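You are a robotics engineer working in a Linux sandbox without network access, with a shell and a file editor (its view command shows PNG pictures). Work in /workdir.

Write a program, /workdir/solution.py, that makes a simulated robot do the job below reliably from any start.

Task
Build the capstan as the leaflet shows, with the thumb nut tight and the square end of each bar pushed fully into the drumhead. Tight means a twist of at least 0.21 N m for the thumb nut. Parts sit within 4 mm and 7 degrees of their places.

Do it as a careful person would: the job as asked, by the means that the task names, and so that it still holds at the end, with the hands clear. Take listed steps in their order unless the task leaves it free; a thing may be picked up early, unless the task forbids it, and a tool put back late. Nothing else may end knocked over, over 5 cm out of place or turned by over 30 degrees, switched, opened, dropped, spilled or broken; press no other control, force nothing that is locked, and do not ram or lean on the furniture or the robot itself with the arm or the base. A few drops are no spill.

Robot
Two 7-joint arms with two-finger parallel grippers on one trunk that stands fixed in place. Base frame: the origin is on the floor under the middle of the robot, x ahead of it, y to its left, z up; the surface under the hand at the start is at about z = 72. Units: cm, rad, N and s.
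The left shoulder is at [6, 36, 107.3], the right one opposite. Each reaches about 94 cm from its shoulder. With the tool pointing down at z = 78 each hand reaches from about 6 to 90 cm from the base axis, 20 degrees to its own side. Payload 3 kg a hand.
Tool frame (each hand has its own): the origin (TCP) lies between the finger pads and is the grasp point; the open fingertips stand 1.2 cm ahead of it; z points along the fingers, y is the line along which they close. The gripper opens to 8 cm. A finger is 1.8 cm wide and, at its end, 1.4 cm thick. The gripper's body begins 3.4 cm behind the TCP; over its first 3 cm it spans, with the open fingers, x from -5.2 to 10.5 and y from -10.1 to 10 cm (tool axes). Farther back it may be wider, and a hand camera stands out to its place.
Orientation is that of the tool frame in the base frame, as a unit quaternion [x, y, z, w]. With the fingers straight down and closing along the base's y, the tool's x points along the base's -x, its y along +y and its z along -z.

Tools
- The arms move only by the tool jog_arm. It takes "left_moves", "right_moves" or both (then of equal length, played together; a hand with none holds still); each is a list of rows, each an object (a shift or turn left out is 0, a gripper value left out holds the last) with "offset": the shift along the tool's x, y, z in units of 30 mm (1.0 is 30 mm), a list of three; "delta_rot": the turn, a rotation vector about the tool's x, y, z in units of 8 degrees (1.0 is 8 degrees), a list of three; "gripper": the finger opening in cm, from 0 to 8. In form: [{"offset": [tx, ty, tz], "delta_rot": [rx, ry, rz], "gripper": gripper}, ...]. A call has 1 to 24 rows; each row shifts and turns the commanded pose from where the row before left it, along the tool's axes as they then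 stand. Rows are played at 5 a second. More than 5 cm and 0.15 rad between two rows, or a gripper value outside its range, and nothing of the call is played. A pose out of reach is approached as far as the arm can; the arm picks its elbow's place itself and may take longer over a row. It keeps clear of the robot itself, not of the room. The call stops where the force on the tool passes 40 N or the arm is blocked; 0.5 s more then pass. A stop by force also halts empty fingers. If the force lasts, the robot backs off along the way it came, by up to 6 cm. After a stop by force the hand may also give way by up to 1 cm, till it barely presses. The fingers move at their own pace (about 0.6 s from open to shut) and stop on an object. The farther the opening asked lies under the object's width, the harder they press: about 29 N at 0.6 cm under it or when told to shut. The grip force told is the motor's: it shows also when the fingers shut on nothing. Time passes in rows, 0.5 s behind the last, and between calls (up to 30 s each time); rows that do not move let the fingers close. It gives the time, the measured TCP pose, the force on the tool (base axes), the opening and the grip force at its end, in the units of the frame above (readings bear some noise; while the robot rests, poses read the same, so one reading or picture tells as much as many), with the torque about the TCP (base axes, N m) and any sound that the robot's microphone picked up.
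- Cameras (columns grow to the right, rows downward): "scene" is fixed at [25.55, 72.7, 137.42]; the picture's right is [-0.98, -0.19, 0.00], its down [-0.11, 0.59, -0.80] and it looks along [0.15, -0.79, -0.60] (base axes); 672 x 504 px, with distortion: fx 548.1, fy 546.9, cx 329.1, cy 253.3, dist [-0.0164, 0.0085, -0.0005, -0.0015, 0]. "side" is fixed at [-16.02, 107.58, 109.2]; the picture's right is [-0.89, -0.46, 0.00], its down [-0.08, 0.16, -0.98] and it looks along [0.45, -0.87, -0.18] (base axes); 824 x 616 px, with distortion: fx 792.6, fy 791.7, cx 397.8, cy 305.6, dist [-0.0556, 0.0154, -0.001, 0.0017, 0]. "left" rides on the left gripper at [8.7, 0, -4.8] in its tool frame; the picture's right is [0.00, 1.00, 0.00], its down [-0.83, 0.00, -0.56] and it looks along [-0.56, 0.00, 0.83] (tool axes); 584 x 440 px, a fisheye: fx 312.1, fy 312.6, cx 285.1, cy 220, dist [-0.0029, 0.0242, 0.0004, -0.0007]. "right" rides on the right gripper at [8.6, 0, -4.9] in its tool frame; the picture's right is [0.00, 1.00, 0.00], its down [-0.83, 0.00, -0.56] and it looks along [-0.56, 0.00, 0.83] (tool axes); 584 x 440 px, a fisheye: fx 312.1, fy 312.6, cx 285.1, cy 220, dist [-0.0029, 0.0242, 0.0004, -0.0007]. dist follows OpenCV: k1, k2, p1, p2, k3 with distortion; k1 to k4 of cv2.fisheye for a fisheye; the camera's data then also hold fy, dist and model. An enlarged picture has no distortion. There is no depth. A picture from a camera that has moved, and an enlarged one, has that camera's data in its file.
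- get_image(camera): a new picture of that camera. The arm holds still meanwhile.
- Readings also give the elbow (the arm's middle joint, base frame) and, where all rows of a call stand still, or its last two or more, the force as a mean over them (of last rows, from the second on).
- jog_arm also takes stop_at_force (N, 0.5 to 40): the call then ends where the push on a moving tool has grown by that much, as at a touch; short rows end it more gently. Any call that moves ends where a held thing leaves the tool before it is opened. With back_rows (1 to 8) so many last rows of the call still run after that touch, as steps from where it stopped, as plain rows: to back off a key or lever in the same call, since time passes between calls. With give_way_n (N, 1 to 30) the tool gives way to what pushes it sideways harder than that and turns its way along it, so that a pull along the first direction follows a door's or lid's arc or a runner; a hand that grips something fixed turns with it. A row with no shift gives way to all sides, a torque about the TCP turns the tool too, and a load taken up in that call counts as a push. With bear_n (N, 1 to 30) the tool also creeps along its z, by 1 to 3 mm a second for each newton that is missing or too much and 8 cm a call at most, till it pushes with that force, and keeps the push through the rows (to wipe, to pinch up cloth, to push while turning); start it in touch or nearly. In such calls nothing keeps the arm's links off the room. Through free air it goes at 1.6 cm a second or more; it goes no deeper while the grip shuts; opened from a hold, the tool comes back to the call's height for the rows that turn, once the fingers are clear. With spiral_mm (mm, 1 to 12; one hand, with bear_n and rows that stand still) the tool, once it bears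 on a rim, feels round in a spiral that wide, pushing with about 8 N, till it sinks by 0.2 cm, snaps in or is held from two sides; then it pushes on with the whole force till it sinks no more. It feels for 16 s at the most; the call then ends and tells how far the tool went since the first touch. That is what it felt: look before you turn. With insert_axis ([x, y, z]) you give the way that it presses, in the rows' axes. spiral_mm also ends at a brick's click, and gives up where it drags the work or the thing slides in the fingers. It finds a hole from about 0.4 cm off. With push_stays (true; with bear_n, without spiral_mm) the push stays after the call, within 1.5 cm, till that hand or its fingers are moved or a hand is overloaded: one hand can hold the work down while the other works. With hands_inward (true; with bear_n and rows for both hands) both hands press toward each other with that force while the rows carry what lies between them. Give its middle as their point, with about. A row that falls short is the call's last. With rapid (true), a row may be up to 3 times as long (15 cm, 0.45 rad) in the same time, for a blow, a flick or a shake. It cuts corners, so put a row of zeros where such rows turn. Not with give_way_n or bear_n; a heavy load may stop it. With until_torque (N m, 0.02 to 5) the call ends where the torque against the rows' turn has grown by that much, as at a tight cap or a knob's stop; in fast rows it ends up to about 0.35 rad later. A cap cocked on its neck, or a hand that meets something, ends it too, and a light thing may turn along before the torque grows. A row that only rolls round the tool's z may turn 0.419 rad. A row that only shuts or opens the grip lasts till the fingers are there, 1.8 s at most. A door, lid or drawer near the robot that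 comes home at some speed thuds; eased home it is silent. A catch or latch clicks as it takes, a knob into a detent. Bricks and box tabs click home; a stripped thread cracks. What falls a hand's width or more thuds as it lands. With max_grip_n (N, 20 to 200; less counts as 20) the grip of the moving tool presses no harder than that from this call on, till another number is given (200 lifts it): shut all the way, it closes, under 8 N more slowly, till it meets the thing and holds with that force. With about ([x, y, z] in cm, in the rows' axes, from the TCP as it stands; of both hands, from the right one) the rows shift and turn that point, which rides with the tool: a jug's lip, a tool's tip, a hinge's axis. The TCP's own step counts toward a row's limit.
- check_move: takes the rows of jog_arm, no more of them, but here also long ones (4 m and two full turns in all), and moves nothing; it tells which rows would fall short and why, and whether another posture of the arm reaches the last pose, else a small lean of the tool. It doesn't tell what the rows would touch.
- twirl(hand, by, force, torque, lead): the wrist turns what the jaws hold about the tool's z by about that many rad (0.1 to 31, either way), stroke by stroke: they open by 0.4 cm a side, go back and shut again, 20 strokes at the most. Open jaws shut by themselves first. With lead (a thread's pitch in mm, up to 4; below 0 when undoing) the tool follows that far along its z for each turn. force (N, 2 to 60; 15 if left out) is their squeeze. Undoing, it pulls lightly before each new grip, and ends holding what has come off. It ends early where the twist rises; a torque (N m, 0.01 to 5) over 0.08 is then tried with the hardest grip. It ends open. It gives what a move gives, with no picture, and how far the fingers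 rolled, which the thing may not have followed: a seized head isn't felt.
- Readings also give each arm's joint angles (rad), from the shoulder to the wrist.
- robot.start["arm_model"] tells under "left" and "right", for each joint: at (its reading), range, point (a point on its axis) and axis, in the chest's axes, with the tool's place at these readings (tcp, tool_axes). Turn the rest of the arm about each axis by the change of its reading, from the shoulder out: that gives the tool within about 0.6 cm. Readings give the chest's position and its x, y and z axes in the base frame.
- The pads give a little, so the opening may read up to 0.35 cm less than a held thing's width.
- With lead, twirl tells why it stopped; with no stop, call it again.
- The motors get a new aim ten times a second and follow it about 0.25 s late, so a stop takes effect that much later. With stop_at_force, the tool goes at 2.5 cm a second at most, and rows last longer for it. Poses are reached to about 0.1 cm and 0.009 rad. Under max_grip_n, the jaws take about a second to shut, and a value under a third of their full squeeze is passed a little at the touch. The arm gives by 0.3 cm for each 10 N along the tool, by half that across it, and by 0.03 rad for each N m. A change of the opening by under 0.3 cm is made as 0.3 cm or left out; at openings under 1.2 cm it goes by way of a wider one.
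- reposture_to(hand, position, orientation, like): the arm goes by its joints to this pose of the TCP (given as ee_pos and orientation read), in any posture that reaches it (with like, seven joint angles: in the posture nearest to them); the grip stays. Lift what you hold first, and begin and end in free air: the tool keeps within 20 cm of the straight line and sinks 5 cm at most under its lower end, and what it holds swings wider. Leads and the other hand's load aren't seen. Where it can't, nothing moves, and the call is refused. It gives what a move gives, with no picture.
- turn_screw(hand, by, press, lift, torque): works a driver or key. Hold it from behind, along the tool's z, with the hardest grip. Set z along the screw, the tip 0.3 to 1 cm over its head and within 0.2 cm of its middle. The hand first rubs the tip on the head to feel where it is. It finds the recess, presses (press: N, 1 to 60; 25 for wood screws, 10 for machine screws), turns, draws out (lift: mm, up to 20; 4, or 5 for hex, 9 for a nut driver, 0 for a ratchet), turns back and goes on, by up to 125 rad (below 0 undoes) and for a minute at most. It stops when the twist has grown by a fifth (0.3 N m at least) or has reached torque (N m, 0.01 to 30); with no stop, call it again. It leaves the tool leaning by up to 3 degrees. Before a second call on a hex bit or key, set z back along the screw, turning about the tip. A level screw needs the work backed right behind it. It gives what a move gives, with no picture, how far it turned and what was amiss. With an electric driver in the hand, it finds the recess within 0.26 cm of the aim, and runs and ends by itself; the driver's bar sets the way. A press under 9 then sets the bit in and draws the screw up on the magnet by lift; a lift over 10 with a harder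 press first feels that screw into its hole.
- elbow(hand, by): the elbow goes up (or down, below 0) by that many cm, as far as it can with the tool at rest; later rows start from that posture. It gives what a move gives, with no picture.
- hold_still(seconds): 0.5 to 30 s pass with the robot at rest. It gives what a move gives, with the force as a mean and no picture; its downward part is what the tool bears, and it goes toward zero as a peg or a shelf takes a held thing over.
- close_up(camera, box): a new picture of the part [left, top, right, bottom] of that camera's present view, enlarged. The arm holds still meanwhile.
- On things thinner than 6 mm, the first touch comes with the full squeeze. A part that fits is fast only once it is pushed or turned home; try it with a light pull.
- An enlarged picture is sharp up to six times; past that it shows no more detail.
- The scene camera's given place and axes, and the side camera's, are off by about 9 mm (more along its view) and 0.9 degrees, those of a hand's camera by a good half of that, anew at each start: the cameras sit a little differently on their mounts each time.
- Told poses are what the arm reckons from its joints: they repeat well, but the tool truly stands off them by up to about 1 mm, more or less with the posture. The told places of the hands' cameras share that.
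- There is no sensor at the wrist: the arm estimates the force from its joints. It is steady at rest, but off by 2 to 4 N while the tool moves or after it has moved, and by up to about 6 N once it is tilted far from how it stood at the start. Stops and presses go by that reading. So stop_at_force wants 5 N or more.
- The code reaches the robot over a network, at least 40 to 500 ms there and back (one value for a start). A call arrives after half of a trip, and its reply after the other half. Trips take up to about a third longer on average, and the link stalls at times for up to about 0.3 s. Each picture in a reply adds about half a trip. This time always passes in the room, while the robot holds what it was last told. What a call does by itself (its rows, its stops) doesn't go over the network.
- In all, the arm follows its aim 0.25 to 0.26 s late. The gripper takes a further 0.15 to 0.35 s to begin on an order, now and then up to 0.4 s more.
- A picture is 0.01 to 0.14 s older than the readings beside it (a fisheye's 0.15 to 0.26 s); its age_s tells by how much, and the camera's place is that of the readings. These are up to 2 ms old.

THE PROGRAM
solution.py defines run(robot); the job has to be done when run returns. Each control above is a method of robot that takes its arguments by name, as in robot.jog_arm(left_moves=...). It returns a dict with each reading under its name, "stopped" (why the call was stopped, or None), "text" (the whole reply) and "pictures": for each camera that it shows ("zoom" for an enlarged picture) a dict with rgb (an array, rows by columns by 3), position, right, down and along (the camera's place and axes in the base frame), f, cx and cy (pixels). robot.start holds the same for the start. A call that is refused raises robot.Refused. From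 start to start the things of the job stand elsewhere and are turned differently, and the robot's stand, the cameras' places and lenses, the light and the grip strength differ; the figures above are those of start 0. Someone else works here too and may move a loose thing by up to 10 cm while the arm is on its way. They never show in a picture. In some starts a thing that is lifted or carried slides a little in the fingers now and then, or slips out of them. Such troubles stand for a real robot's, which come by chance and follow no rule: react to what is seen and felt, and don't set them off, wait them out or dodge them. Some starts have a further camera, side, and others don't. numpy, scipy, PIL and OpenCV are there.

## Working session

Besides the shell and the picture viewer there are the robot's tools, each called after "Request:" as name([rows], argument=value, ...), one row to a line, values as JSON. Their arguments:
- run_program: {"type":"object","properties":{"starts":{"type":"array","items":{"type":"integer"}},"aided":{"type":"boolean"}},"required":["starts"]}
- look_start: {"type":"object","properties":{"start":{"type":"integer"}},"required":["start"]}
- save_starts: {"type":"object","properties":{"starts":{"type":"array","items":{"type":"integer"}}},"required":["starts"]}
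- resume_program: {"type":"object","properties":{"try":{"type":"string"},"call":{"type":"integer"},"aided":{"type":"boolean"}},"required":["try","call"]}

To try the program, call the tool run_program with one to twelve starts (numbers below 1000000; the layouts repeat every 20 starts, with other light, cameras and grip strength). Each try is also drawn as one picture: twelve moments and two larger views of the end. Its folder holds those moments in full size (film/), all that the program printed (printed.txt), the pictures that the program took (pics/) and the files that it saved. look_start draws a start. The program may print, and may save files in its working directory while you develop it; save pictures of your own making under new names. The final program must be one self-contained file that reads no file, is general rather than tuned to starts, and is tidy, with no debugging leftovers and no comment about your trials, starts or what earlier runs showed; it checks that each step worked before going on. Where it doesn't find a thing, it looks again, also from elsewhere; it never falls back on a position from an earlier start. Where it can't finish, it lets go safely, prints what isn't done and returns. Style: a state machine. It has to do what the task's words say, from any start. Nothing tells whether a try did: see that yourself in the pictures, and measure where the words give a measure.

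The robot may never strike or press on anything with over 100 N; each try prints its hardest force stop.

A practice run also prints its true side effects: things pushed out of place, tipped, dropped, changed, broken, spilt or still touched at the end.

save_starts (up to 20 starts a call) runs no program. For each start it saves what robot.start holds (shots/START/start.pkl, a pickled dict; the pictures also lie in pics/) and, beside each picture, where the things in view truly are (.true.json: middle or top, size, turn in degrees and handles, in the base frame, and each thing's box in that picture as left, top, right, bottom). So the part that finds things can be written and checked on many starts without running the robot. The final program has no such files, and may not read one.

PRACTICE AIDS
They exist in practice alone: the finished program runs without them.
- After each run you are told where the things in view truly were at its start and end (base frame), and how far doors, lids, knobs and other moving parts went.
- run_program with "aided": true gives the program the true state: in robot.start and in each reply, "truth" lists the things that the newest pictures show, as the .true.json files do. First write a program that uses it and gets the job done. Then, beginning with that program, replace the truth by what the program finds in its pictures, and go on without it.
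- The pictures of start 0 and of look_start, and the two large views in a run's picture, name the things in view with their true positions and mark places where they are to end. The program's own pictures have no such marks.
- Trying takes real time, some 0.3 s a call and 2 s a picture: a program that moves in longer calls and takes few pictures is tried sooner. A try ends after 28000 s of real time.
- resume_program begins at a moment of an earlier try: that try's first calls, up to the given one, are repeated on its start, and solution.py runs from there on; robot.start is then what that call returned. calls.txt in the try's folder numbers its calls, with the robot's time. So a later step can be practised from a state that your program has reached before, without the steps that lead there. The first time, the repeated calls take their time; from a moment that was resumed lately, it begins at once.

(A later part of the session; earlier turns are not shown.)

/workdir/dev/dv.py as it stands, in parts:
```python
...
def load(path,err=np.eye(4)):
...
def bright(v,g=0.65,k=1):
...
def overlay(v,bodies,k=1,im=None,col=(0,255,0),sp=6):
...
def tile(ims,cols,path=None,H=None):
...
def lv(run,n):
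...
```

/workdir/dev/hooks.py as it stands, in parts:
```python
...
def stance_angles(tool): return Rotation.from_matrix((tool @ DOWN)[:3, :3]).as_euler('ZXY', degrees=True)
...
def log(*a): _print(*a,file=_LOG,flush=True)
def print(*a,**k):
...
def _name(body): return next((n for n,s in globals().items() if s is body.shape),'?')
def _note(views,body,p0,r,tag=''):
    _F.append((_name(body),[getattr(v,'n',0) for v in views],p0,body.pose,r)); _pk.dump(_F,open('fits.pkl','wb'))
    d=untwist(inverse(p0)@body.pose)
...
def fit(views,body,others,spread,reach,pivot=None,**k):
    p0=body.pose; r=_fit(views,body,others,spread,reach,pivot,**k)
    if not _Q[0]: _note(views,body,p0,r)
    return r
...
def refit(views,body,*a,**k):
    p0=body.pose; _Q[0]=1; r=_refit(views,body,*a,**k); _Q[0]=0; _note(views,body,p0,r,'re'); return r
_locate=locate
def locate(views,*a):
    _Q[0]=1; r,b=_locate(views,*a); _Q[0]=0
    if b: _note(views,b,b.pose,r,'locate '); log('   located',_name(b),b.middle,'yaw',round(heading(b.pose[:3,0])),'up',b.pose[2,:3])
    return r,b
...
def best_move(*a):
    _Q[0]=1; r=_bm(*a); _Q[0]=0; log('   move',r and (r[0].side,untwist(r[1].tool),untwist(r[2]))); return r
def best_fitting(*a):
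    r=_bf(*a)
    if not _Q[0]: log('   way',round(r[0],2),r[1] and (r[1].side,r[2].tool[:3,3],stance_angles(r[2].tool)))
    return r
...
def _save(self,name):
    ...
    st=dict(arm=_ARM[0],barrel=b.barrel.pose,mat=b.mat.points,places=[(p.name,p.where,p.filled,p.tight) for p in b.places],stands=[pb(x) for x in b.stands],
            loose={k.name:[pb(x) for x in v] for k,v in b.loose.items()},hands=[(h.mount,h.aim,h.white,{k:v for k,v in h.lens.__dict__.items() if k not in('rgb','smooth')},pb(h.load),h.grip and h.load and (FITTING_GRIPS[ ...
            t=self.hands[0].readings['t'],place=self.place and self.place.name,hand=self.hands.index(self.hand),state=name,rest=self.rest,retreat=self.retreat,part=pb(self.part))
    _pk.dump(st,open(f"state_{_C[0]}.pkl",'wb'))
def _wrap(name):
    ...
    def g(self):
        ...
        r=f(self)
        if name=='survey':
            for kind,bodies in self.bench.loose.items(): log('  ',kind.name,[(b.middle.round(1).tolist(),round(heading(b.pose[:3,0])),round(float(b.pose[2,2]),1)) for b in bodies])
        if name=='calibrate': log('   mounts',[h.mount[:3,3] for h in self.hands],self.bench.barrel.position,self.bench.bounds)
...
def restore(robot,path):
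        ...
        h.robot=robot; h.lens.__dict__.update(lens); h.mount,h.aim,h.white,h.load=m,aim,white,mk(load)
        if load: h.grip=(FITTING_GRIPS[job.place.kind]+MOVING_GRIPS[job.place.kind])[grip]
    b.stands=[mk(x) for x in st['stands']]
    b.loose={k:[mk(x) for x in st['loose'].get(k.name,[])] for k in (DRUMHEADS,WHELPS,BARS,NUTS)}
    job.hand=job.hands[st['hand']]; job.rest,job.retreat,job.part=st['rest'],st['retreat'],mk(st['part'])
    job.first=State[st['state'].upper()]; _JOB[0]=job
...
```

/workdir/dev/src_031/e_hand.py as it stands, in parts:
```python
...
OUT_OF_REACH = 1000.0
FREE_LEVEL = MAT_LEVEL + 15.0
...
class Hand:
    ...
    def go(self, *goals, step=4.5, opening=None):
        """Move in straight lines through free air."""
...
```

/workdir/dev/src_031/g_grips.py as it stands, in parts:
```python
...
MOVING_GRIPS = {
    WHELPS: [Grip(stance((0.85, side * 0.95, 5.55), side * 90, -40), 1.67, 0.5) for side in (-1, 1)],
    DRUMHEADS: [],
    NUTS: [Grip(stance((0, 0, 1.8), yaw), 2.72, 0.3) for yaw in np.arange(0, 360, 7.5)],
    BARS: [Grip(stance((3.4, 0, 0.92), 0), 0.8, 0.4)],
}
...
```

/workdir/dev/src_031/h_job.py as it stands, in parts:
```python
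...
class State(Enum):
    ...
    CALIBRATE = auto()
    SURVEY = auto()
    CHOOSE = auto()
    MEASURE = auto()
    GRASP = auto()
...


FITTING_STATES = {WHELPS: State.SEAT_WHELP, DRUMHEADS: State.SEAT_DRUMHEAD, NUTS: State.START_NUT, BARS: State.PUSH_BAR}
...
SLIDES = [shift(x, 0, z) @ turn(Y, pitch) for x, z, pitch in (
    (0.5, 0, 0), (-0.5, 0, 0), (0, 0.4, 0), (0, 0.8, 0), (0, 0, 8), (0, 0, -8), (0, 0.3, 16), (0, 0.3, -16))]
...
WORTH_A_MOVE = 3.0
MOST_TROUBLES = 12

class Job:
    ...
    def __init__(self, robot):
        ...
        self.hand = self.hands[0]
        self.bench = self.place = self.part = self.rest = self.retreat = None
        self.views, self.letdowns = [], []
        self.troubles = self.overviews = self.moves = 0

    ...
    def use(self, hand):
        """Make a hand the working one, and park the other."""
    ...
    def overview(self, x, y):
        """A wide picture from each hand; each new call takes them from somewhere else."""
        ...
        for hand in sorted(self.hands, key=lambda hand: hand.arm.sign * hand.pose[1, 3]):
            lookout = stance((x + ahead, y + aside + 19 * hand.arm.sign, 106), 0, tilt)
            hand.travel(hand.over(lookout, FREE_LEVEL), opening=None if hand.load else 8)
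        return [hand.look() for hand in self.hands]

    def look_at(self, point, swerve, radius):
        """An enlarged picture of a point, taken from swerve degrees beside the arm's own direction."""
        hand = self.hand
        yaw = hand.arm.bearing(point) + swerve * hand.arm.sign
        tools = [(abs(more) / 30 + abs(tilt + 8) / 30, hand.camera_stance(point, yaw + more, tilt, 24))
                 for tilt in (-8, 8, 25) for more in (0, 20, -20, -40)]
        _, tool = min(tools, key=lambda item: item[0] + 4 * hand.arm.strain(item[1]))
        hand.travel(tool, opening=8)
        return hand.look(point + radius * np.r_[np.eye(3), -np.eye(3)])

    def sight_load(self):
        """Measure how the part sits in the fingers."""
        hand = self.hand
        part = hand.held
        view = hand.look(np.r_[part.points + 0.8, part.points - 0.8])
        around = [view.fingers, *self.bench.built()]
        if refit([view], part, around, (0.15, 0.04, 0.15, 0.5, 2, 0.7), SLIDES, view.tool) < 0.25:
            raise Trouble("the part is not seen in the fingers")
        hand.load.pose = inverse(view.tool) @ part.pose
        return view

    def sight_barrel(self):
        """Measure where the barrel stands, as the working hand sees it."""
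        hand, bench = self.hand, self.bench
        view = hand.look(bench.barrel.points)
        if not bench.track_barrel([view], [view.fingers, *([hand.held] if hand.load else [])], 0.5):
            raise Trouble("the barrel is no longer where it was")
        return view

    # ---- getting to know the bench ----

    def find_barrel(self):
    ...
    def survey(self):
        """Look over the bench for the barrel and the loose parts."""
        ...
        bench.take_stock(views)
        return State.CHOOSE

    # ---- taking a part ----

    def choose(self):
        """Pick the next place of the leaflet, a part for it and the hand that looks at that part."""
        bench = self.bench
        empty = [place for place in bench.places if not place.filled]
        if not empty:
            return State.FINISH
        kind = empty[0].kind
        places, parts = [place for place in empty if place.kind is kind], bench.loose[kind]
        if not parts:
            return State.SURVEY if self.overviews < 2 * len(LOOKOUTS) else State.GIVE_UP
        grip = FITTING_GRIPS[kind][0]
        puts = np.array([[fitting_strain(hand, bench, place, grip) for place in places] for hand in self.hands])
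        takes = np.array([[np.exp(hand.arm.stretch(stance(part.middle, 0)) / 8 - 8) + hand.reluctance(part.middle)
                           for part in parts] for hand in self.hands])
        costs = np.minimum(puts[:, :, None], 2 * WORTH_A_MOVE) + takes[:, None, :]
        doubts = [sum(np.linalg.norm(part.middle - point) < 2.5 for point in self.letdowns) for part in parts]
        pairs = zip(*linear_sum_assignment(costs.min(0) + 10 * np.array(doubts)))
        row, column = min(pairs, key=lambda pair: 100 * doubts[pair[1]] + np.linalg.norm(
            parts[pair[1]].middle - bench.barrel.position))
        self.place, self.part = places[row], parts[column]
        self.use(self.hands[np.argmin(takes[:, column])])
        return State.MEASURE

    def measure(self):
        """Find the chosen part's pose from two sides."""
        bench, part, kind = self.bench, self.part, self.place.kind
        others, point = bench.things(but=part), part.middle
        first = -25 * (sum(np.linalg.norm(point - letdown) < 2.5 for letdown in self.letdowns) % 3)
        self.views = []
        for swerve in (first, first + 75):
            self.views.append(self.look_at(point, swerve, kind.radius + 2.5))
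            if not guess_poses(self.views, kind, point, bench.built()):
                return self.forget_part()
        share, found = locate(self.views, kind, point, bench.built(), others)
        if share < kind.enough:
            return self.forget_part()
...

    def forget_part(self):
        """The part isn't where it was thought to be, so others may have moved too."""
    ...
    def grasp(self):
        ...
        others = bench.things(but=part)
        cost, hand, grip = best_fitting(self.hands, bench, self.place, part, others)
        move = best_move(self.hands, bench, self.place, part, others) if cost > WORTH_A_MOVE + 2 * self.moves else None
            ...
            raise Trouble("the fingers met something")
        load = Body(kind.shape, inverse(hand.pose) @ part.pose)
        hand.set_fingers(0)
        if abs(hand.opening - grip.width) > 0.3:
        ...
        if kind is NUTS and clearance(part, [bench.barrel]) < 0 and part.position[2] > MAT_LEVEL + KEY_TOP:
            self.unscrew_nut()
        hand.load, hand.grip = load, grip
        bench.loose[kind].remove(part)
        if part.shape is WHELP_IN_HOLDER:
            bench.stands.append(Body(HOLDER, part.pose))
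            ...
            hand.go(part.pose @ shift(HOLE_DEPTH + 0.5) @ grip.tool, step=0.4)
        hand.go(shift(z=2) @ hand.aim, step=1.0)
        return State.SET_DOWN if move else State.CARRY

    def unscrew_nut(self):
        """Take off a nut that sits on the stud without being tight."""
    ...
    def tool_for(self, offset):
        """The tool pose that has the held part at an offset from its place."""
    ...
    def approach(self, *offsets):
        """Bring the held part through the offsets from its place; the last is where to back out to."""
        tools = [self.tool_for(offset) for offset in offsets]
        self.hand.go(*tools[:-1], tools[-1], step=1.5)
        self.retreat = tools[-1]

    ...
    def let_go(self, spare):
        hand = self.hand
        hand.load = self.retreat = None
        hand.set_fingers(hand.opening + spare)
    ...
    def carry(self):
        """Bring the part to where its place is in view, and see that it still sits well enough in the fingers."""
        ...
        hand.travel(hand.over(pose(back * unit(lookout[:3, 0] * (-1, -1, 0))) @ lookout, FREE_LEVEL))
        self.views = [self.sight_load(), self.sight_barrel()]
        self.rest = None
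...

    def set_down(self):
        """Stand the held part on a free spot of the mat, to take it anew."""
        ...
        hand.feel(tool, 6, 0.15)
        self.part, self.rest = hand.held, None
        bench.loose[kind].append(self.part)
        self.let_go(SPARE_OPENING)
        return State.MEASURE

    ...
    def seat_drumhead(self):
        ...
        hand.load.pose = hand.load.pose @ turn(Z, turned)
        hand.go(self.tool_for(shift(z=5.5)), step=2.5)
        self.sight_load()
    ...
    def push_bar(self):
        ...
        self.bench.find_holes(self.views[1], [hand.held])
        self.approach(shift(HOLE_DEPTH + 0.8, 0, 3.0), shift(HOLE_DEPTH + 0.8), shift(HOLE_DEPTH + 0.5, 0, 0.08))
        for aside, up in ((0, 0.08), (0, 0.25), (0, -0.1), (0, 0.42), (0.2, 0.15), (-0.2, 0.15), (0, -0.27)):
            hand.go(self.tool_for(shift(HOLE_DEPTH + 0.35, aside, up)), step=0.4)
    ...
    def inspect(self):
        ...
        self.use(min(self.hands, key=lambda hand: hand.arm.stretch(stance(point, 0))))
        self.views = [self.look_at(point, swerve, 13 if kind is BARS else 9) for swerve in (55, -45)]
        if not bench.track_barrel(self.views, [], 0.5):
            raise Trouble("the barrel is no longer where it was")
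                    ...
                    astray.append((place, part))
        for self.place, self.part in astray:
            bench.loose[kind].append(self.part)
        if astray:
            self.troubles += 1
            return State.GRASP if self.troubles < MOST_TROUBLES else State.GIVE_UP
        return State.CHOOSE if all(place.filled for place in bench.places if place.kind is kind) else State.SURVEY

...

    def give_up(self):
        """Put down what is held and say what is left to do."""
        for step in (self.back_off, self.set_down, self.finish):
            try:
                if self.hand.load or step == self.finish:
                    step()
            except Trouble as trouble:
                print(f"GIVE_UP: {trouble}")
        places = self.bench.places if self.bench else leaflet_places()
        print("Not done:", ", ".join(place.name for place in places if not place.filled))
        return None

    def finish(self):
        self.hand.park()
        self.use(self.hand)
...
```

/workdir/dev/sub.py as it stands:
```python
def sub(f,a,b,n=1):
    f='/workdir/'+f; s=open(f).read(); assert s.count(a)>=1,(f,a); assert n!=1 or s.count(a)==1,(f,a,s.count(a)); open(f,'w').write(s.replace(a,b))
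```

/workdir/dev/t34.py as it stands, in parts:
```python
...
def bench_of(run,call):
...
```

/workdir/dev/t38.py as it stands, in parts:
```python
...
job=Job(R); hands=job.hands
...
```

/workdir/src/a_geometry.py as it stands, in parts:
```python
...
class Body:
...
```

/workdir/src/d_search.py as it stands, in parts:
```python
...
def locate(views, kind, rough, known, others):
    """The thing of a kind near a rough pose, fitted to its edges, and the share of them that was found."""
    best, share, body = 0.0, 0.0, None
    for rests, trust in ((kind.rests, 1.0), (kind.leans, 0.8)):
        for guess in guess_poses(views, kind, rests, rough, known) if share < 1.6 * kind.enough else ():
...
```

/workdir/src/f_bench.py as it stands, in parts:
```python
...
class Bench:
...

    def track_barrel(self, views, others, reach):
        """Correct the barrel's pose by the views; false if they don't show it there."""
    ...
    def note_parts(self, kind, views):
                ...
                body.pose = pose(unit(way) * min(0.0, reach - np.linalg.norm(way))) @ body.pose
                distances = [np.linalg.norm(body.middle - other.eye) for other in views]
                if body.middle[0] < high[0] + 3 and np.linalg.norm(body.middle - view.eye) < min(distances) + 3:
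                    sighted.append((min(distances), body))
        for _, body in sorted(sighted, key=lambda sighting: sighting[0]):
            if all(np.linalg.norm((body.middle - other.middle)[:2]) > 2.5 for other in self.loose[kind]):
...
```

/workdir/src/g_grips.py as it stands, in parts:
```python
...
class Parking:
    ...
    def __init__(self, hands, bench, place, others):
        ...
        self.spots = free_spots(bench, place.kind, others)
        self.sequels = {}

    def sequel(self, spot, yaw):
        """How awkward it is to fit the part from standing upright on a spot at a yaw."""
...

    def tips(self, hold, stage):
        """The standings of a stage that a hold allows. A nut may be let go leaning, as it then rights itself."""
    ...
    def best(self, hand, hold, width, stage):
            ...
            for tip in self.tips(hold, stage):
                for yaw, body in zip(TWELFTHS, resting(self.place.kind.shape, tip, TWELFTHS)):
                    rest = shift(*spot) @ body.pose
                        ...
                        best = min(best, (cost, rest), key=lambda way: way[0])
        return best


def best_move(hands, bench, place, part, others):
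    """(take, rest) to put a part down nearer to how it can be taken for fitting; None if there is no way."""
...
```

```bash
cd /workdir; python3 - <<'E'
exec(open('/workdir/dev/sub.py').read())
g='src/g_grips.py'
s=open(g).read()
a=s.index('    def sequel('); b=s.index('    def tips(')
s=s[:a]+'''    def sequel(self, stage, tip, rest):
        """How awkward it is to go on with the part from a rest: to fit it, or to take it on to the stage before."""
        kind, bench = self.place.kind, self.bench
        if stage == 0:
            yaw = round(heading(rest[:3, 0])) if len(self.place.turns) == 1 else 0
            key = (*Body(kind.shape, rest).middle[:2].round(), yaw)
            if key not in self.known:
                part = Body(kind.shape, shift(*key[:2]) @ resting(kind.shape, UPRIGHT, [yaw])[0].pose)
                take = best_fitting(self.hands, bench, self.place, part, self.others)
                self.known[key] = take.cost if take else OUT_OF_REACH
            return min(self.known[key], 10.0)
        key = tip.round(1).tobytes()
        if key not in self.known:
            grips = loose_grips(self.hands[0], bench, kind, resting(kind.shape, tip, [0])[0], [Body(bench.mat.shape, shift(-50))])
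            self.known[key] = sorted((grip for grip in grips if self.tips(inverse(grip.tool), stage - 1)), key=lambda grip: grip.cost)[:2]
        return min([10.0, *(hindrance(hand, bench, rest @ grip.tool, grip.width, self.others)
                            for grip in self.known[key] for hand in self.hands)])

'''+s[b:]
s=s.replace('self.sequels = {}','self.known = {}')
a=s.index('                for yaw, body in zip(TWELFTHS, resting('); b=s.index('        return best\n\n\ndef best_move')
s=s[:a]+'''                for body in resting(self.place.kind.shape, tip, TWELFTHS):
                    rest = shift(*spot) @ body.pose
                    drop = max(0.0, MAT_LEVEL + 0.12 - hand.lowest(rest @ inverse(hold), width + SPARE_OPENING))
                    if drop < HIGHEST_DROP and rank + 2 * drop < best[0]:
                        raised = shift(z=drop) @ rest
                        cost = rank + 2 * drop + hindrance(hand, self.bench, raised @ inverse(hold), width, self.others)
                        if cost < best[0]:
                            best = min(best, (cost + self.sequel(stage, tip, rest), raised), key=lambda way: way[0])
'''+s[b:]
open(g,'w').write(s)
sub(g,'''            grips = loose_grips(self.hands[0], bench, kind, resting(kind.shape, tip, [0])[0], [Body(bench.mat.shape, shift(-50))])
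''','''            grips = loose_grips(self.hands[0], bench, kind, Body(kind.shape, rest), [])
''')

h='src/h_job.py'
s=open(h).read()
def rep(a,b,new):
    global s
    i=s.index(a); j=s.index(b,i); s=s[:i]+new+s[j:]
s=s.replace('''    SURVEY = auto()
''','''    SURVEY = auto()
    SEARCH = auto()
''')
s=s.replace("self.troubles = self.overviews = self.moves = 0","self.troubles = self.overviews = self.searches = self.moves = 0")
s=s.replace("MOST_TROUBLES = 12","MOST_TROUBLES, MOST_SEARCHES = 12, 8")
rep('            lookout = stance((x + ahead','        return [hand.look() for','''            where = (x + ahead, y + aside + 19 * hand.arm.sign)
            lookout = stance((*where, MAT_LEVEL), 0) if hand.load else stance((*where, 106), 0, tilt)
            hand.travel(hand.over(lookout, FREE_LEVEL), opening=None if hand.load else 8)
''')
rep('    def look_at(','    def sight_barrel(','''    def look_at(self, point, swerve, radius):
        """An enlarged picture of a point, if may be from swerve degrees beside the arm's own direction."""
        hand = self.hand
        yaw = hand.arm.bearing(point) + swerve * hand.arm.sign
        around = point + np.r_[1.5 * np.eye(3)[:2], -1.5 * np.eye(3)[:2], [0 * Z]]

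        def drawback(more, tilt):
            tool = hand.camera_stance(point, yaw + more, tilt, 24)
            eye = carry(tool @ hand.mount, 0 * Z)
            hidden = cast(self.bench.built(), eye, unit(around - eye))[0] < np.linalg.norm(around - eye, axis=1)
            repeated = sum(angle_between(eye - point, view.eye - point) < 25 for view in self.views)
            return abs(more) / 30 + abs(tilt + 8) / 30 + 4 * hand.arm.strain(tool) + 8 * hidden.mean() + 3 * repeated, tool

        _, tool = min((drawback(more, tilt) for tilt in (-8, 8, 25) for more in (0, 20, -20, 40, -40, 80, -80, 130, -130)),
                      key=lambda item: item[0])
        hand.travel(tool, opening=8)
        self.views.append(hand.look(point + radius * np.r_[np.eye(3), -np.eye(3)]))

    def sight_load(self):
        """Measure how the part sits in the fingers."""
        hand = self.hand
        part = hand.held
        view = hand.look(np.r_[part.points + 0.8, part.points - 0.8])
        around = [view.fingers, *self.bench.things(), *self.bench.surround]
        as_taken = inverse(hand.grip.tool) @ inverse(hand.load.pose)
        if refit([view], part, around, (0.15, 0.12, 0.15, 0.5, 2, 0.7), [as_taken, *SLIDES], view.tool) < 0.25:
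            raise Trouble("the part is not seen in the fingers")
        hand.load.pose = inverse(view.tool) @ part.pose
        return view

''')
rep('    # ---- taking a part ----','        grip = FITTING_GRIPS[kind][0]','''    def search(self):
        """Look round the capstan for a part that is missing."""
        bench = self.bench
        kind, places = bench.next_step()
        point = bench.barrel.position + 3 * Z
        self.use(sorted(self.hands, key=lambda hand: hand.arm.stretch(stance(point, 0)))[self.searches // 4 % 2])
        self.views = []
        for swerve in (75, 0, -80, -160):
            if len(bench.loose[kind]) < len(places):
                self.look_at(point, swerve, 16)
                bench.note_parts(kind, self.views[-1:])
        return State.CHOOSE

    # ---- taking a part ----

    def choose(self):
        """Pick the next place of the leaflet, a part for it and the hand that looks at that part."""
        bench = self.bench
        kind, places = bench.next_step()
        if not places:
            return State.FINISH
        parts = bench.loose[kind]
        if len(parts) < len(places) and self.searches < (2 if parts else MOST_SEARCHES):
            self.searches += 1
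            return State.SURVEY if self.searches % 2 else State.SEARCH
        if not parts:
            return State.GIVE_UP
''')
rep('        for swerve in (first, first + 75):','        if share < kind.enough:','''        for swerve in (first, first + 75):
            self.look_at(point, swerve, kind.radius + 2.5)
            if not guess_poses(self.views[-1:], kind, kind.rests, part, bench.built()):
                return self.forget_part()
        share, found = locate(self.views, kind, part, bench.built(), others + bench.surround)
''')
rep('        cost, hand, grip = best_fitting(','    def unscrew_nut(','''        take = best_fitting(self.hands, bench, self.place, part, others)
        self.rest = None
        if take is None or take.cost > WORTH_A_MOVE + 2 * self.moves:
            take, self.rest = best_move(self.hands, bench, self.place, part, others) or (take, None)
        if take is None:
            self.letdowns.append(part.middle)
            raise Trouble(f"the {kind.name} cannot be taken as it lies")
        hand, grip = self.use(take.hand), take.grip
        tool = part.pose @ grip.tool
        lift = pose(HOVER * upward(tool))
        entry = pose(take.exit if take.exit.any() else 1.3 * Z) @ lift @ tool
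        hand.travel(entry, opening=grip.width + (SPARE_OPENING if take.exit.any() else 3.5))
        self.retreat = [entry]
        if take.exit.any():
            hand.go(lift @ tool)
        view = hand.look(part.points)
        around = [view.fingers, *others, *bench.surround]
        fit([view, *self.views], part, around, (0.2, 0.2, 0.2, 2, 2, 2), 0.4)
        if fit([view], part, around, (0.08, 0.08, 0.03, 0.1, 0.1, 0.1), 0.2) < 0.7 * kind.enough and self.moves < 99:
            bench.failures.append(tool)
            raise Trouble(f"the {kind.name} is no longer where it was")
        tool = part.pose @ grip.tool
        self.retreat = [lift @ tool, entry]
        self.close_on(tool, grip)
        hand.load, hand.grip = Body(kind.shape, inverse(self.touched) @ part.pose), grip
        bench.remove(kind, part)
        if kind is BARS and clearance(part, bench.built()) < -0.2:
            hand.go(part.pose @ shift(HOLE_DEPTH + 0.5) @ grip.tool, step=0.4)
        hand.go(lift @ hand.aim, pose(take.exit) @ lift @ hand.aim)
        self.retreat = []
        return State.CARRY if self.rest is None else State.SET_DOWN

    def close_on(self, tool, grip):
        """Feel down to a pose and shut the fingers there."""
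        hand, part, kind = self.hand, self.part, self.place.kind
        self.bench.failures.append(tool)
        hand.go(self.retreat[0], opening=grip.width + SPARE_OPENING)
        if hand.feel(tool, 10):
            if np.linalg.norm((hand.pose - tool)[:3, 3]) > 0.35:
                raise Trouble("the fingers met something")
            hand.go(pose(0.08 * upward(tool)) @ hand.aim)
        self.touched = hand.pose
        hand.set_fingers(0)
        if abs(hand.opening - grip.width) > 0.3:
            raise Trouble(f"the fingers missed the {kind.name}")
        self.bench.failures.pop()
        if kind is NUTS and clearance(part, [self.bench.barrel]) < 0 and part.position[2] > MAT_LEVEL + KEY_TOP:
            self.unscrew_nut()

''')
s=s.replace(" and self.moves < 99","")
s=s.replace('''        self.close_on(tool, grip)
        hand.load, hand.grip = Body(kind.shape, inverse(self.touched) @ part.pose), grip
''','''        hand.load, hand.grip = self.close_on(tool, grip), grip
''').replace("        self.touched = hand.pose\n","        load = Body(kind.shape, inverse(hand.pose) @ part.pose)\n").replace('''            self.unscrew_nut()

''','''            self.unscrew_nut()
        return load

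''').replace('"""Feel down to a pose and shut the fingers there."""','"""Feel down to a pose and shut the fingers there; gives the part in the tool frame."""')
s=s.replace("self.bench = self.place = self.part = self.rest = self.retreat = None\n        self.views, self.letdowns = [], []","self.bench = self.place = self.part = self.rest = None\n        self.views, self.letdowns, self.retreat = [], [], []")
s=s.replace('''        self.hand.go(*tools[:-1], tools[-1], step=1.5)
        self.retreat = tools[-1]''','''        self.hand.go(*tools)
        self.retreat = tools[-1:]''')
s=s.replace("hand.load = self.retreat = None","hand.load, self.retreat = None, []")
s=s.replace(", step=1.0)",")").replace(", step=2.5)",")")
rep('        self.views = [self.sight_load(), self.sight_barrel()]','    def set_down(','''        self.views = [None if kind is BARS else self.sight_load(), self.sight_barrel()]
        self.rest = None
        return FITTING_STATES[kind] if self.sits_well() else State.SET_DOWN

    def sits_well(self):
        return sits_well(self.hand, self.bench, self.place, self.tool_for(UPRIGHT))

''')
rep('        self.part, self.rest = hand.held, None','        self.let_go(SPARE_OPENING)','''        self.part, self.rest = hand.held, None
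        self.part.pose = shift(z=MAT_LEVEL - self.part.points[:, 2].min()) @ self.part.pose
        bench.loose[kind].append(self.part)
''')
rep('        self.approach(shift(HOLE_DEPTH + 0.8, 0, 3.0)','        for aside, up in','''        self.approach(shift(HOLE_DEPTH + 1.1, 0, 3.0), shift(HOLE_DEPTH + 1.1, 0, 0.1))
        self.sight_load()
        if not self.sits_well():
            return State.SET_DOWN
''')
rep('        self.views = [self.look_at(point, swerve, 13','        if not bench.track_barrel(self.views','''        self.views = []
        for swerve in (55, -45):
            self.look_at(point, swerve, 13 if kind is BARS else 9)
''')
rep('        return State.CHOOSE if all(place.filled','    def give_up(','''        return State.CHOOSE

    def back_off(self):
        """Open the fingers if they hold nothing, and leave by the way that the hand came."""
        hand = self.hand
        retreat, self.retreat = self.retreat, []
        if hand.load is None:
            hand.set_fingers(hand.opening + 1)
        if retreat:
            hand.go(*retreat, step=CAREFUL / 2)
        elif hand.load is None:
            hand.go(hand.aim @ shift(z=-2.0))

    def recover(self):
        """Back away and look where the barrel is; go on with the part if it is still held, or else take stock anew."""
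        if self.bench is None:
            return State.FIND_BARREL
        if self.place is None:
            return State.SURVEY
        self.hand.doubt += 0.5
        self.back_off()
        if self.hand.load is None or self.troubles > 1:
            self.survey()
        self.use(self.hand)
        self.rest, self.searches = None, 1
        if self.hand.load is None:
            return State.INSPECT
        return State.CARRY if self.troubles % 3 else State.SET_DOWN

''')
rep('    def give_up(','    def finish(','''    def give_up(self):
        """Put down what is held and say what is left to do."""
        for step in (self.back_off, self.set_down, self.back_off, self.set_down, self.finish):
            try:
                if self.hand.load or step == self.finish:
                    self.rest = None
                    step()
            except Trouble as trouble:
                print(f"GIVE_UP: {trouble}")
        places = self.bench.places if self.bench else leaflet_places()
        print("Not done:", ", ".join(place.name for place in places if not place.filled or place is self.place))
        return None

''')
s=s.replace('''        for self.place, self.part in astray:
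            bench.loose[kind].append(self.part)
''','''        found = [Body(kind.shape, bench.seat(place)) for place in bench.places if place.kind is kind and place.filled]
        bench.loose[kind] = [body for body in bench.loose[kind] if all(
            np.linalg.norm(body.middle - part.middle) > 2 for part in found + [part for _, part in astray])]
        for self.place, self.part in astray:
            bench.loose[kind].append(self.part)
''')
open(h,'w').write(s)
f='src/f_bench.py'
sub(f,'''    def track_barrel(''','''    def next_step(self):
        """The kind of part that the leaflet asks for next, and its empty places."""
        empty = [place for place in self.places if not place.filled]
        kind = empty[0].kind if empty else None
        return kind, [place for place in empty if place.kind is kind]

    def remove(self, kind, part):
        """A loose part has been taken; its holder or its rails stay behind."""
        self.loose[kind].remove(part)
        if part.shape is WHELP_IN_HOLDER:
            self.stands.append(Body(HOLDER, part.pose))
        if kind is BARS and np.allclose(carry(part.pose, [0 * X, BAR_LENGTH * X])[:, 2], MAT_LEVEL + 1.2, atol=0.25):
            self.stands.append(Body(RAILS, part.pose))

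    def track_barrel(''')
k='dev/hooks.py'
sub(k,"r and (r[0].side,untwist(r[1].tool),untwist(r[2]))","r and (r[0].hand.side,round(r[0].cost,2),r[0].grip.width,r[0].grip.tool[:3,3],r[0].exit,r[1][:3,3],r[1][2,:3])")
sub(k,"log('   way',round(r[0],2),r[1] and (r[1].side,r[2].tool[:3,3],stance_angles(r[2].tool)))","log('   way',r and (round(r.cost,2),r.hand.side,r.grip.tool[:3,3],stance_angles(r.grip.tool),r.exit))")
sub(k,"def best_fitting(*a):","_br=best_rest\ndef best_rest(*a):\n    _Q[0]=1\n    try: r=_br(*a)\n    finally: _Q[0]=0\n    log('   rest',r[:3,3],r[2,:3]); return r\ndef best_fitting(*a):")
sub(k,"h.grip and h.load and (FITTING_GRIPS[self.place.kind]+MOVING_GRIPS[self.place.kind]).index(h.grip))","h.grip and h.load and (h.grip.tool,h.grip.width))")
sub(k,"h.grip=(FITTING_GRIPS[job.place.kind]+MOVING_GRIPS[job.place.kind])[grip]","h.grip=next((g for g in FITTING_GRIPS[job.place.kind] if np.allclose(g.tool,grip[0])),None) or Grip(*grip)")
sub(k,"state=name,rest","clutter=b.clutter[::3],state=name,rest")
sub(k,"    b.stands=[mk","    b.clutter=st.get('clutter',b.clutter)\n    b.stands=[mk")
sub(k,"st['retreat'],mk","st['retreat'] if isinstance(st['retreat'],list) else [],mk")
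sub(k,"if name=='survey':","if name in('survey','search'):")
sub(k,"for kind,bodies in self.bench.loose.items(): log(","for kind,bodies in self.bench.loose.items(): bodies and log(")
sub(k,"def _note(views,body,p0,r,tag=''):\n","_O=[]\ndef _note(views,body,p0,r,tag='',others=()):\n    _O.append([(_name(o),o.pose) for o in others if _name(o)!='?']); _pk.dump(_O,open('others.pkl','wb'))\n")
sub(k,"_note(views,body,p0,r)","_note(views,body,p0,r,'',others)")
sub(k,"_note(views,body,p0,r,'re')","_note(views,body,p0,r,'re',a[0])")
sub(k,"_note(views,b,b.pose,r,'locate ')","_note(views,b,b.pose,r,'locate ',a[-1])")
E
sed -n '/def grasp/,/def unscrew/p' src/h_job.py | head -5; python3 dev/t38.py | cut -c1-190
```

```text
    def grasp(self):
        """Take the part so that it can be fitted, or else so that it can be set down better."""
        bench, part, kind = self.bench, self.part, self.place.kind
        others = bench.things(but=part)
        take = best_fitting(self.hands, bench, self.place, part, others)
0 [49.    0.   72.85]
 at [57.8 11.6 73.3] 2.4  move right 1.00 w1.67 (-232, 10) [0. 0. 0.] -> [ 62.5 -16.4  72.9] up [0. 0. 1.] (-90, 80) [ -1.  51.   0. 104.  85.  81.  26.] 2.2s
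 at [45.7 13.9 73.3] 0.6  move right 1.78 w1.67 (83, 10) [0. 0. 0.] -> [ 64.7 -16.4  72.9] up [0. 0. 1.] (-90, 80) [ -1.  51.   0. 103.  85.  81.  26.] 2.2s
3 [54.    5.   72.85]
 at [43.8 11.2 73.3] 2.0  move left 0.92 w1.67 (-81, 10) [0. 0. 0.] -> [43.2 -7.3 72.9] up [0. 0. 1.] (-150, 80) [ 70.  50.  -0. 106. -76.  85. -24.] 2.1s
 at [63.3 13.  73.3] 0.2  move left 1.09 w1.67 (-134, 20) [0. 0. 0.] -> [40.2 -8.4 73.3] up [ 0. -1.  0.] (-120, 20) [ 50.  38.  -0. 117. -32.  37. -42.] 2.9s
7 [59.    5.   72.85]
 at [46.6  0.4 73.3] 2.8  move right 0.92 w1.67 (-36, 10) [0. 0. 0.] -> [43.5 -6.8 72.9] up [0. 0. 1.] (-240, 80) [ 61.  48.  -0. 111. -57.  92. -19.] 2.6s
 at [62.6 17.  73.3] 2.0  move left 1.49 w1.67 (-106, 20) [0. 0. 0.] -> [40.2 -8.4 73.3] up [ 0. -1.  0.] (-120, 20) [ 50.  38.  -0. 117. -32.  37. -42.] 2.5s
9 [ 59.   -10.    72.85]
 at [48.2 -3.6 73.3] 2.1  move right 1.63 w1.67 (64, 10) [0. 0. 0.] -> [43.6  4.5 72.9] up [0. 0. 1.] (-180, 80) [  66.   41.   -0.  127. -111.   75.  -12.] 2.3s
 at [69.9 -1.  73.3] 1.8  move right 0.87 w5.8 (84, 0) [0. 0. 0.] -> [46.7  6.1 73.3] up [ 0. -1.  0.] (-240, 0) [ 48.  37.  -0. 122.  -0.  21. -72.] 3.2s
13 [69.    5.   72.85]
 at [56.9  0.6 73.3] 3.7  move left 0.64 w5.8 (-192, 0) [0. 0. 0.] -> [46.1  2.7 73.3] up [ 0. -1.  0.] (30, 0) [ 42.  35.  -0. 125.  -0.  20.  72.] 6.4s
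 at [66.4 16.5 73.3] 1.6  move left 0.93 w1.67 (-74, 0) [0. 0. 0.] -> [46.1 -3.4 73.3] up [0. 1. 0.] (60, 0) [ 39.  35.  -0. 125.  -0.  20.  99.] 2.6s
16 [54.    5.   72.85]
 at [63.   2.6 73.3] 1.3  move right 1.14 w5.8 (-176, 10) [0. 0. 0.] -> [68.5 -6.3 73.3] up [0. 1. 0.] (90, 10) [ 25.  47.   0. 101.  19.  29. -81.] 2.8s
 at [50.2 -6.8 73.3] 2.6  move right 0.63 w5.8 (55, 0) [0. 0. 0.] -> [67.6 -5.  73.3] up [0. 1. 0.] (-240, 0) [ 26.  48.  -0.  98.   0.  34. -94.] 3.4s
```

```bash
cd /workdir; python3 - <<'E'
exec(open('/workdir/dev/sub.py').read())
h='src/h_job.py'
sub(h,'''        as_taken = inverse(hand.grip.tool) @ inverse(hand.load.pose)
        if refit([view], part, around, (0.15, 0.12, 0.15, 0.5, 2, 0.7), [as_taken, *SLIDES], view.tool) < 0.25:''','''        as_taken = [inverse(hand.load.pose @ hand.grip.tool)] if len(self.place.turns) == 1 else []
        if refit([view], part, around, (0.15, 0.12, 0.15, 0.5, 2, 0.7), as_taken + SLIDES, view.tool) < 0.25:''')
sub(h,'''        if self.hand.load is None or self.troubles > 1:
            self.survey()
        self.use(self.hand)
        self.rest, self.searches = None, 1
        if self.hand.load is None:
            return State.INSPECT
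''','''        if self.hand.load is None:
            self.survey()
            self.searches |= 1
            return State.INSPECT
        if self.troubles > 1:
            self.bench.follow_barrel(self.overview(*self.bench.mat.middle[:2]))
            self.use(self.hand)
        self.rest = None
''')
sub(h,"self.searches |= 1","self.searches = 1")
sub(h,'''        bench.remove(kind, part)
''','''        self.retreat = [entry]
        bench.remove(kind, part)
''')
sub(h,'''        for swerve in (first, first + 75):
            self.look_at(point, swerve, kind.radius + 2.5)
            if not guess_poses(self.views[-1:], kind, kind.rests, part, bench.built()):
                return self.forget_part()
''','''        self.look_at(point, first, kind.radius + 2.5)
        if not guess_poses(self.views, kind, kind.rests, part, bench.built()):
            return self.forget_part()
        self.look_at(point, first + 75, kind.radius + 2.5)
''')
E
cat > dev/t39.py <<'E'
import sys; A=sys.argv[1:]; sys.argv=['x']; __name__='x'
exec(open('/workdir/dev/t34.py').read())
import time
for run in A:
    L=open(f'/workdir/runs/{run}/log.txt').read().split('\n'); n=0; last=None
    calls=sorted(int(f.split('_')[-1][:-4]) for f in glob.glob(f'/workdir/runs/{run}/state_*'))
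    for i,l in enumerate(L):
        if l.startswith('STATE survey'):
            vs=[int(x.split()[1][1:]) for x in L[i:i+14] if 'wide' in x][:2]
            c=[c for c in calls if c>int(l.split()[5])]
            if not c or len(vs)<2: continue
            b,st=bench_of(run,c[0]); key=sum(p.filled for p in b.places)
            if key==last: continue
            last=key; t=time.time(); b.take_stock([lv(run,k) for k in vs])
            kind,places=b.next_step()
            print(run[-2:],vs,'filled',key,'need',[sum(not p.filled for p in b.places if p.kind is k) for k in b.loose],'seen',[len(x) for x in b.loose.values()],[x.middle.round().tolist() for x in b.loose[kind] if np.linalg.norm((x.middle-b.barrel.position)[:2])<11] if kind else '',f'{time.time()-t:.1f}s',flush=True)
E
(python3 dev/t39.py 031_start{20,23,24,25,26,27} > /tmp/a.txt & python3 dev/t39.py 031_start{28,29,30,31,32,39} > /tmp/b.txt; wait); cat /tmp/a.txt /tmp/b.txt
```

```text
20 [15, 16] filled 0 need [1, 6, 6, 1] seen [1, 5, 6, 1] [] 4.4s
20 [74, 75] filled 6 need [1, 0, 6, 1] seen [1, 0, 6, 1] [] 2.4s
20 [104, 105] filled 10 need [0, 0, 4, 0] seen [0, 0, 4, 0] [] 1.3s
23 [15, 16] filled 0 need [1, 6, 6, 1] seen [1, 6, 6, 1] [] 4.4s
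23 [95, 96] filled 8 need [0, 0, 6, 0] seen [0, 0, 5, 0] [[48.0, 4.0, 75.0]] 1.6s
24 [15, 16] filled 0 need [1, 6, 6, 1] seen [1, 6, 6, 1] [] 4.4s
24 [28, 29] filled 1 need [1, 5, 6, 1] seen [0, 3, 6, 1] [] 3.8s
24 [54, 55] filled 4 need [1, 2, 6, 1] seen [1, 2, 6, 1] [] 3.9s
24 [64, 65] filled 5 need [1, 1, 6, 1] seen [1, 0, 6, 1] [] 3.4s
24 [104, 105] filled 8 need [0, 0, 6, 0] seen [0, 0, 6, 0] [[42.0, 0.0, 73.0]] 2.1s
24 [126, 127] filled 10 need [0, 0, 4, 0] seen [0, 0, 4, 0] [] 1.4s
24 [160, 161] filled 13 need [0, 0, 1, 0] seen [0, 0, 1, 0] [] 0.9s
25 [15, 16] filled 0 need [1, 6, 6, 1] seen [1, 5, 6, 1] [] 4.7s
25 [57, 58] filled 5 need [1, 1, 6, 1] seen [1, 0, 6, 1] [] 3.1s
25 [107, 108] filled 8 need [0, 0, 6, 0] seen [0, 0, 6, 0] [[58.0, 6.0, 83.0], [52.0, 10.0, 73.0]] 1.7s
25 [190, 191] filled 11 need [0, 0, 3, 0] seen [0, 0, 3, 0] [[59.0, 1.0, 73.0], [51.0, 6.0, 73.0]] 1.2s
26 [15, 16] filled 0 need [1, 6, 6, 1] seen [1, 6, 6, 1] [] 4.1s
26 [49, 50] filled 2 need [1, 4, 6, 1] seen [1, 4, 6, 1] [[65.0, 9.0, 76.0]] 3.4s
26 [73, 74] filled 3 need [1, 3, 6, 1] seen [1, 3, 6, 1] [[62.0, 7.0, 76.0], [68.0, 11.0, 75.0]] 3.2s
27 [15, 16] filled 0 need [1, 6, 6, 1] seen [1, 6, 6, 1] [] 3.8s
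27 [99, 100] filled 9 need [0, 0, 5, 0] seen [0, 0, 4, 0] [] 1.1s
27 [142, 143] filled 13 need [0, 0, 1, 0] seen [0, 0, 1, 0] [] 0.8s
28 [15, 16] filled 0 need [1, 6, 6, 1] seen [1, 5, 6, 1] [] 4.3s
28 [95, 96] filled 8 need [0, 0, 6, 0] seen [0, 0, 6, 0] [[42.0, 6.0, 75.0], [51.0, -2.0, 75.0]] 1.6s
28 [103, 104] filled 10 need [0, 0, 4, 0] seen [0, 0, 4, 0] [] 1.4s
29 [15, 16] filled 0 need [1, 6, 6, 1] seen [1, 5, 6, 2] [] 4.4s
29 [72, 73] filled 4 need [1, 2, 6, 1] seen [1, 2, 6, 1] [] 3.0s
29 [88, 89] filled 5 need [1, 1, 6, 1] seen [1, 1, 6, 1] [] 2.6s
29 [144, 145] filled 1 need [1, 5, 6, 1] seen [1, 3, 6, 1] [[57.0, -12.0, 76.0], [62.0, -11.0, 76.0]] 4.9s
29 [152, 153] filled 0 need [1, 6, 6, 1] seen [1, 3, 6, 0] [[62.0, -11.0, 76.0], [57.0, -8.0, 76.0]] 4.1s
30 [15, 16] filled 0 need [1, 6, 6, 1] seen [1, 6, 6, 1] [] 5.8s
31 [15, 16] filled 0 need [1, 6, 6, 1] seen [1, 5, 6, 1] [] 5.0s
31 [57, 58] filled 5 need [1, 1, 6, 1] seen [1, 0, 6, 1] [] 3.1s
31 [99, 100] filled 8 need [0, 0, 6, 0] seen [0, 0, 6, 0] [[42.0, -6.0, 75.0]] 1.9s
32 [15, 16] filled 0 need [1, 6, 6, 1] seen [1, 6, 6, 1] [] 4.0s
32 [57, 58] filled 5 need [1, 1, 6, 1] seen [1, 1, 6, 1] [] 2.1s
32 [76, 77] filled 7 need [0, 0, 6, 1] seen [0, 0, 6, 1] [] 1.7s
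39 [15, 16] filled 0 need [1, 6, 6, 1] seen [1, 6, 6, 1] [] 3.9s
39 [57, 58] filled 5 need [1, 1, 6, 1] seen [1, 1, 6, 1] [] 2.4s
39 [76, 77] filled 7 need [0, 0, 6, 1] seen [0, 0, 6, 1] [] 1.6s
39 [105, 106] filled 8 need [0, 0, 6, 0] seen [0, 0, 6, 0] [[69.0, 4.0, 83.0], [76.0, 2.0, 73.0]] 1.3s
```

```bash
cd /workdir; python3 - <<'E'
exec(open('/workdir/dev/sub.py').read())
f='src/f_bench.py'
sub(f,'''                distances = [np.linalg.norm(body.middle - other.eye) for other in views]
                if body.middle[0] < high[0] + 3 and np.linalg.norm(body.middle - view.eye) < min(distances) + 3:
                    sighted.append((min(distances), body))
''','''                distance = np.linalg.norm(body.middle - view.eye)
                nearer = [other for other in views if np.linalg.norm(body.middle - other.eye) < distance - 3]
                if body.middle[0] < high[0] + 3 and all(self.hidden(body.points, other.eye, [other.fingers]) > 0.15 for other in nearer):
                    sighted.append((distance, body))
''')
sub(f,'''    def track_barrel(''','''    def hidden(self, points, eye, others=()):
        """The share of the points that the capstan or the others hide from an eye."""
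        reach = cast([*self.built(), *others], eye, unit(points - eye))[0]
        return np.mean(reach < np.linalg.norm(points - eye, axis=1))

    def track_barrel(''')
h='src/h_job.py'
sub(h,'''            hidden = cast(self.bench.built(), eye, unit(around - eye))[0] < np.linalg.norm(around - eye, axis=1)
''','''            hidden = self.bench.hidden(around, eye)
''')
sub(h,'8 * hidden.mean()','8 * hidden')
E
grep "STATE inspect\|STATE measure" -A8 runs/031_start26/log.txt | grep "STATE\|look" | head -40 | tr '\n' ' ' | sed 's/STATE/\n/g' | cut -c1-150 | grep inspect
cat > dev/t40.py <<'E'
import sys; sys.argv=['x']; __name__='x'
exec(open('/workdir/dev/t34.py').read())
import time
run='031_start26'; L=open(f'/workdir/runs/{run}/log.txt').read().split('\n'); ims=[]
for i,l in enumerate(L):
    if l.startswith('STATE inspect') and len(ims)<6:
        vs=[lv(run,int(x.split()[1][1:])) for x in L[i:i+14] if 'zoom' in x][:2]
        b,st=bench_of(run,int(l.split()[5])); b.track_barrel(vs,[],0.5)
        if sum(p.filled for p in b.places)<2 and ims: continue
        b.note_parts(WHELPS,vs[:1]); b.note_parts(WHELPS,vs[1:]); found=[]
        for r in b.loose[WHELPS]:
            if np.linalg.norm((r.middle-b.barrel.position)[:2])>9: continue
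            t=time.time(); s,x=locate(vs,WHELPS,r,b.built(),b.built()); print(vs[0].n,r.middle.round(1),round(s,2),x and (x.middle.round(1),x.pose[2,:3].round(2),round(clearance(x,b.built()),2)),f'{time.time()-t:.1f}s')
            if x: found.append(x)
        ims+=[overlay(v,found,sp=9) for v in vs]
tile(ims,6,H=300)
E
python3 dev/t40.py; python3 dev/t39.py 031_start{25,29} | cut -c1-90
```

```text
 inspect t 94.5 call 57 real 116 cpu 15 whelp 1 left    look v022 left zoom   look v023 left zoom 
 inspect t 226.3 call 140 real 255 cpu 28 whelp 2 left    look v047 left zoom   look v048 left zoom 
 inspect t 331.0 call 211 real 392 cpu 42 whelp 1 left    look v071 left zoom   look v072 left zoom 
22 [66.6 11.7 75.8] 0.26 (array([64.6, 10.1, 78.1]), array([-0.  , -0.03,  1.  ]), np.float64(-0.6)) 7.8s
22 [64.6  8.6 76.3] 0.46 (array([64.1,  9.5, 78.5]), array([-0.1 ,  0.01,  1.  ]), np.float64(-0.2)) 9.1s
47 [66.7 11.8 75.8] 0.29 (array([64.8, 10.3, 77.7]), array([-0.02,  0.04,  1.  ]), np.float64(-0.42)) 8.7s
47 [64.6  8.7 76.3] 0.9 (array([64. ,  9.7, 78.6]), array([0., 0., 1.]), np.float64(-0.06)) 1.4s
71 [61.1  7.2 76.2] 0.94 (array([61.3,  7.4, 76.1]), array([-0., -1., -0.]), np.float64(-0.34)) 1.7s
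71 [68.  10.7 75.1] 0.95 (array([67.9, 10.5, 74.9]), array([0., 1., 0.]), np.float64(-0.0)) 1.0s
25 [15, 16] filled 0 need [1, 6, 6, 1] seen [1, 5, 6, 1] [] 4.9s
25 [57, 58] filled 5 need [1, 1, 6, 1] seen [1, 0, 6, 1] [] 2.9s
25 [107, 108] filled 8 need [0, 0, 6, 0] seen [0, 0, 6, 0] [[58.0, 6.0, 83.0], [52.0, 10.0
25 [190, 191] filled 11 need [0, 0, 3, 0] seen [0, 0, 3, 0] [[59.0, 1.0, 73.0], [51.0, 6.0
29 [15, 16] filled 0 need [1, 6, 6, 1] seen [1, 5, 6, 2] [] 5.2s
29 [72, 73] filled 4 need [1, 2, 6, 1] seen [1, 2, 6, 1] [] 3.5s
29 [88, 89] filled 5 need [1, 1, 6, 1] seen [1, 1, 6, 1] [] 2.5s
29 [144, 145] filled 1 need [1, 5, 6, 1] seen [1, 3, 6, 1] [[62.0, -11.0, 76.0], [57.0, -1
29 [152, 153] filled 0 need [1, 6, 6, 1] seen [1, 4, 6, 0] [[62.0, -11.0, 76.0], [57.0, -8
```

View /workdir/m1.png

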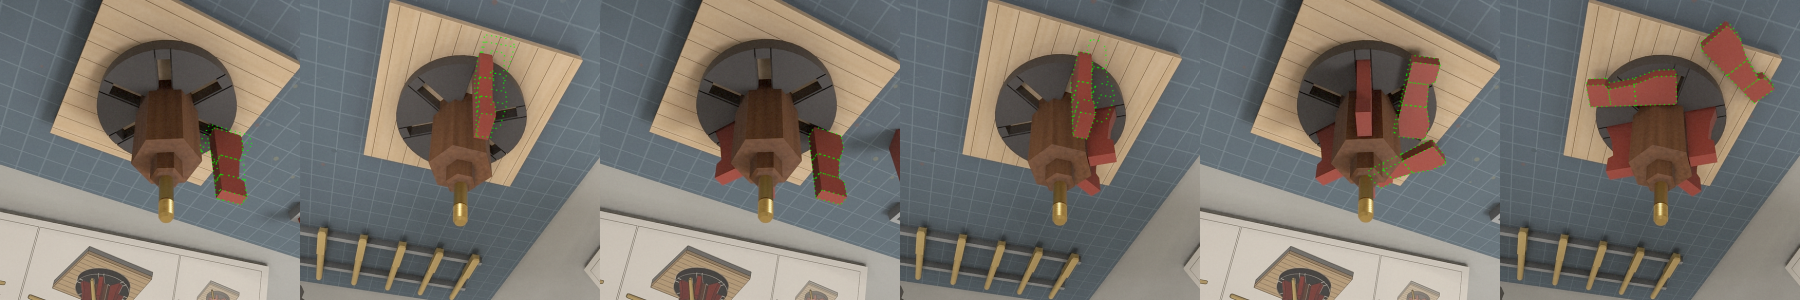

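```bash
cd /workdir; python3 - <<'E'
exec(open('/workdir/dev/sub.py').read())
sub('src/d_search.py','''    best, share, body = 0.0, 0.0, None
''','''    if clearance(rough, known, 4.0) < 4.0:
        rough = next(iter(guess_poses(views, kind, kind.rests, rough, known, 5.5)), rough)
    best, share, body = 0.0, 0.0, None
''')
E
python3 dev/t40.py | cut -c1-110
cat > dev/t41.py <<'E'
import sys; sys.argv=['x']; __name__='x'
exec(open('/workdir/dev/t34.py').read())
ims=[]
for run,ns in (('031_start25',(57,58)),('031_start31',(57,58))):
    c=sorted(int(f.split('_')[-1][:-4]) for f in glob.glob(f'/workdir/runs/{run}/state_*')); b,st=bench_of(run,[x for x in c if x>160][0]); low,high=b.bounds
    for n in ns:
        v=lv(run,n); print(v.eye,[x.middle for x in spot(Plan(v,low-(10,16),high+(5,16)),WHELPS,b.built())],high); ims.append(bright(v))
tile(ims,4,H=330)
E
python3 dev/t41.py
```

```text
22 [66.6 11.7 75.8] 0.87 (array([64. ,  9.6, 78.6]), array([ 0., -0.,  1.]), np.float64(-0.01)) 1.4s
22 [64.6  8.6 76.3] 0.88 (array([64. ,  9.6, 78.6]), array([ 0., -0.,  1.]), np.float64(-0.01)) 1.3s
47 [66.7 11.8 75.8] 0.91 (array([64. ,  9.7, 78.6]), array([0., 0., 1.]), np.float64(-0.05)) 1.4s
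47 [64.6  8.7 76.3] 0.9 (array([64. ,  9.7, 78.6]), array([0., 0., 1.]), np.float64(-0.04)) 1.8s
71 [61.1  7.2 76.2] 0.94 (array([61.3,  7.4, 76.1]), array([-0., -1., -0.]), np.float64(-0.34)) 1.7s
71 [68.  10.7 75.1] 0.95 (array([67.9, 10.5, 74.9]), array([0., 1., 0.]), np.float64(-0.0)) 1.1s
[ 49.979  29.249 115.346] [array([61.835, 10.91 , 75.8  ])] [72.45 43.  ]
[ 49.703  -9.532 112.808] [] [72.45 43.  ]
[ 39.871  13.428 114.331] [array([46.993, -7.21 , 75.8  ])] [62.7 28.3]
[ 40.287 -23.246 113.73 ] [] [62.7 28.3]
```

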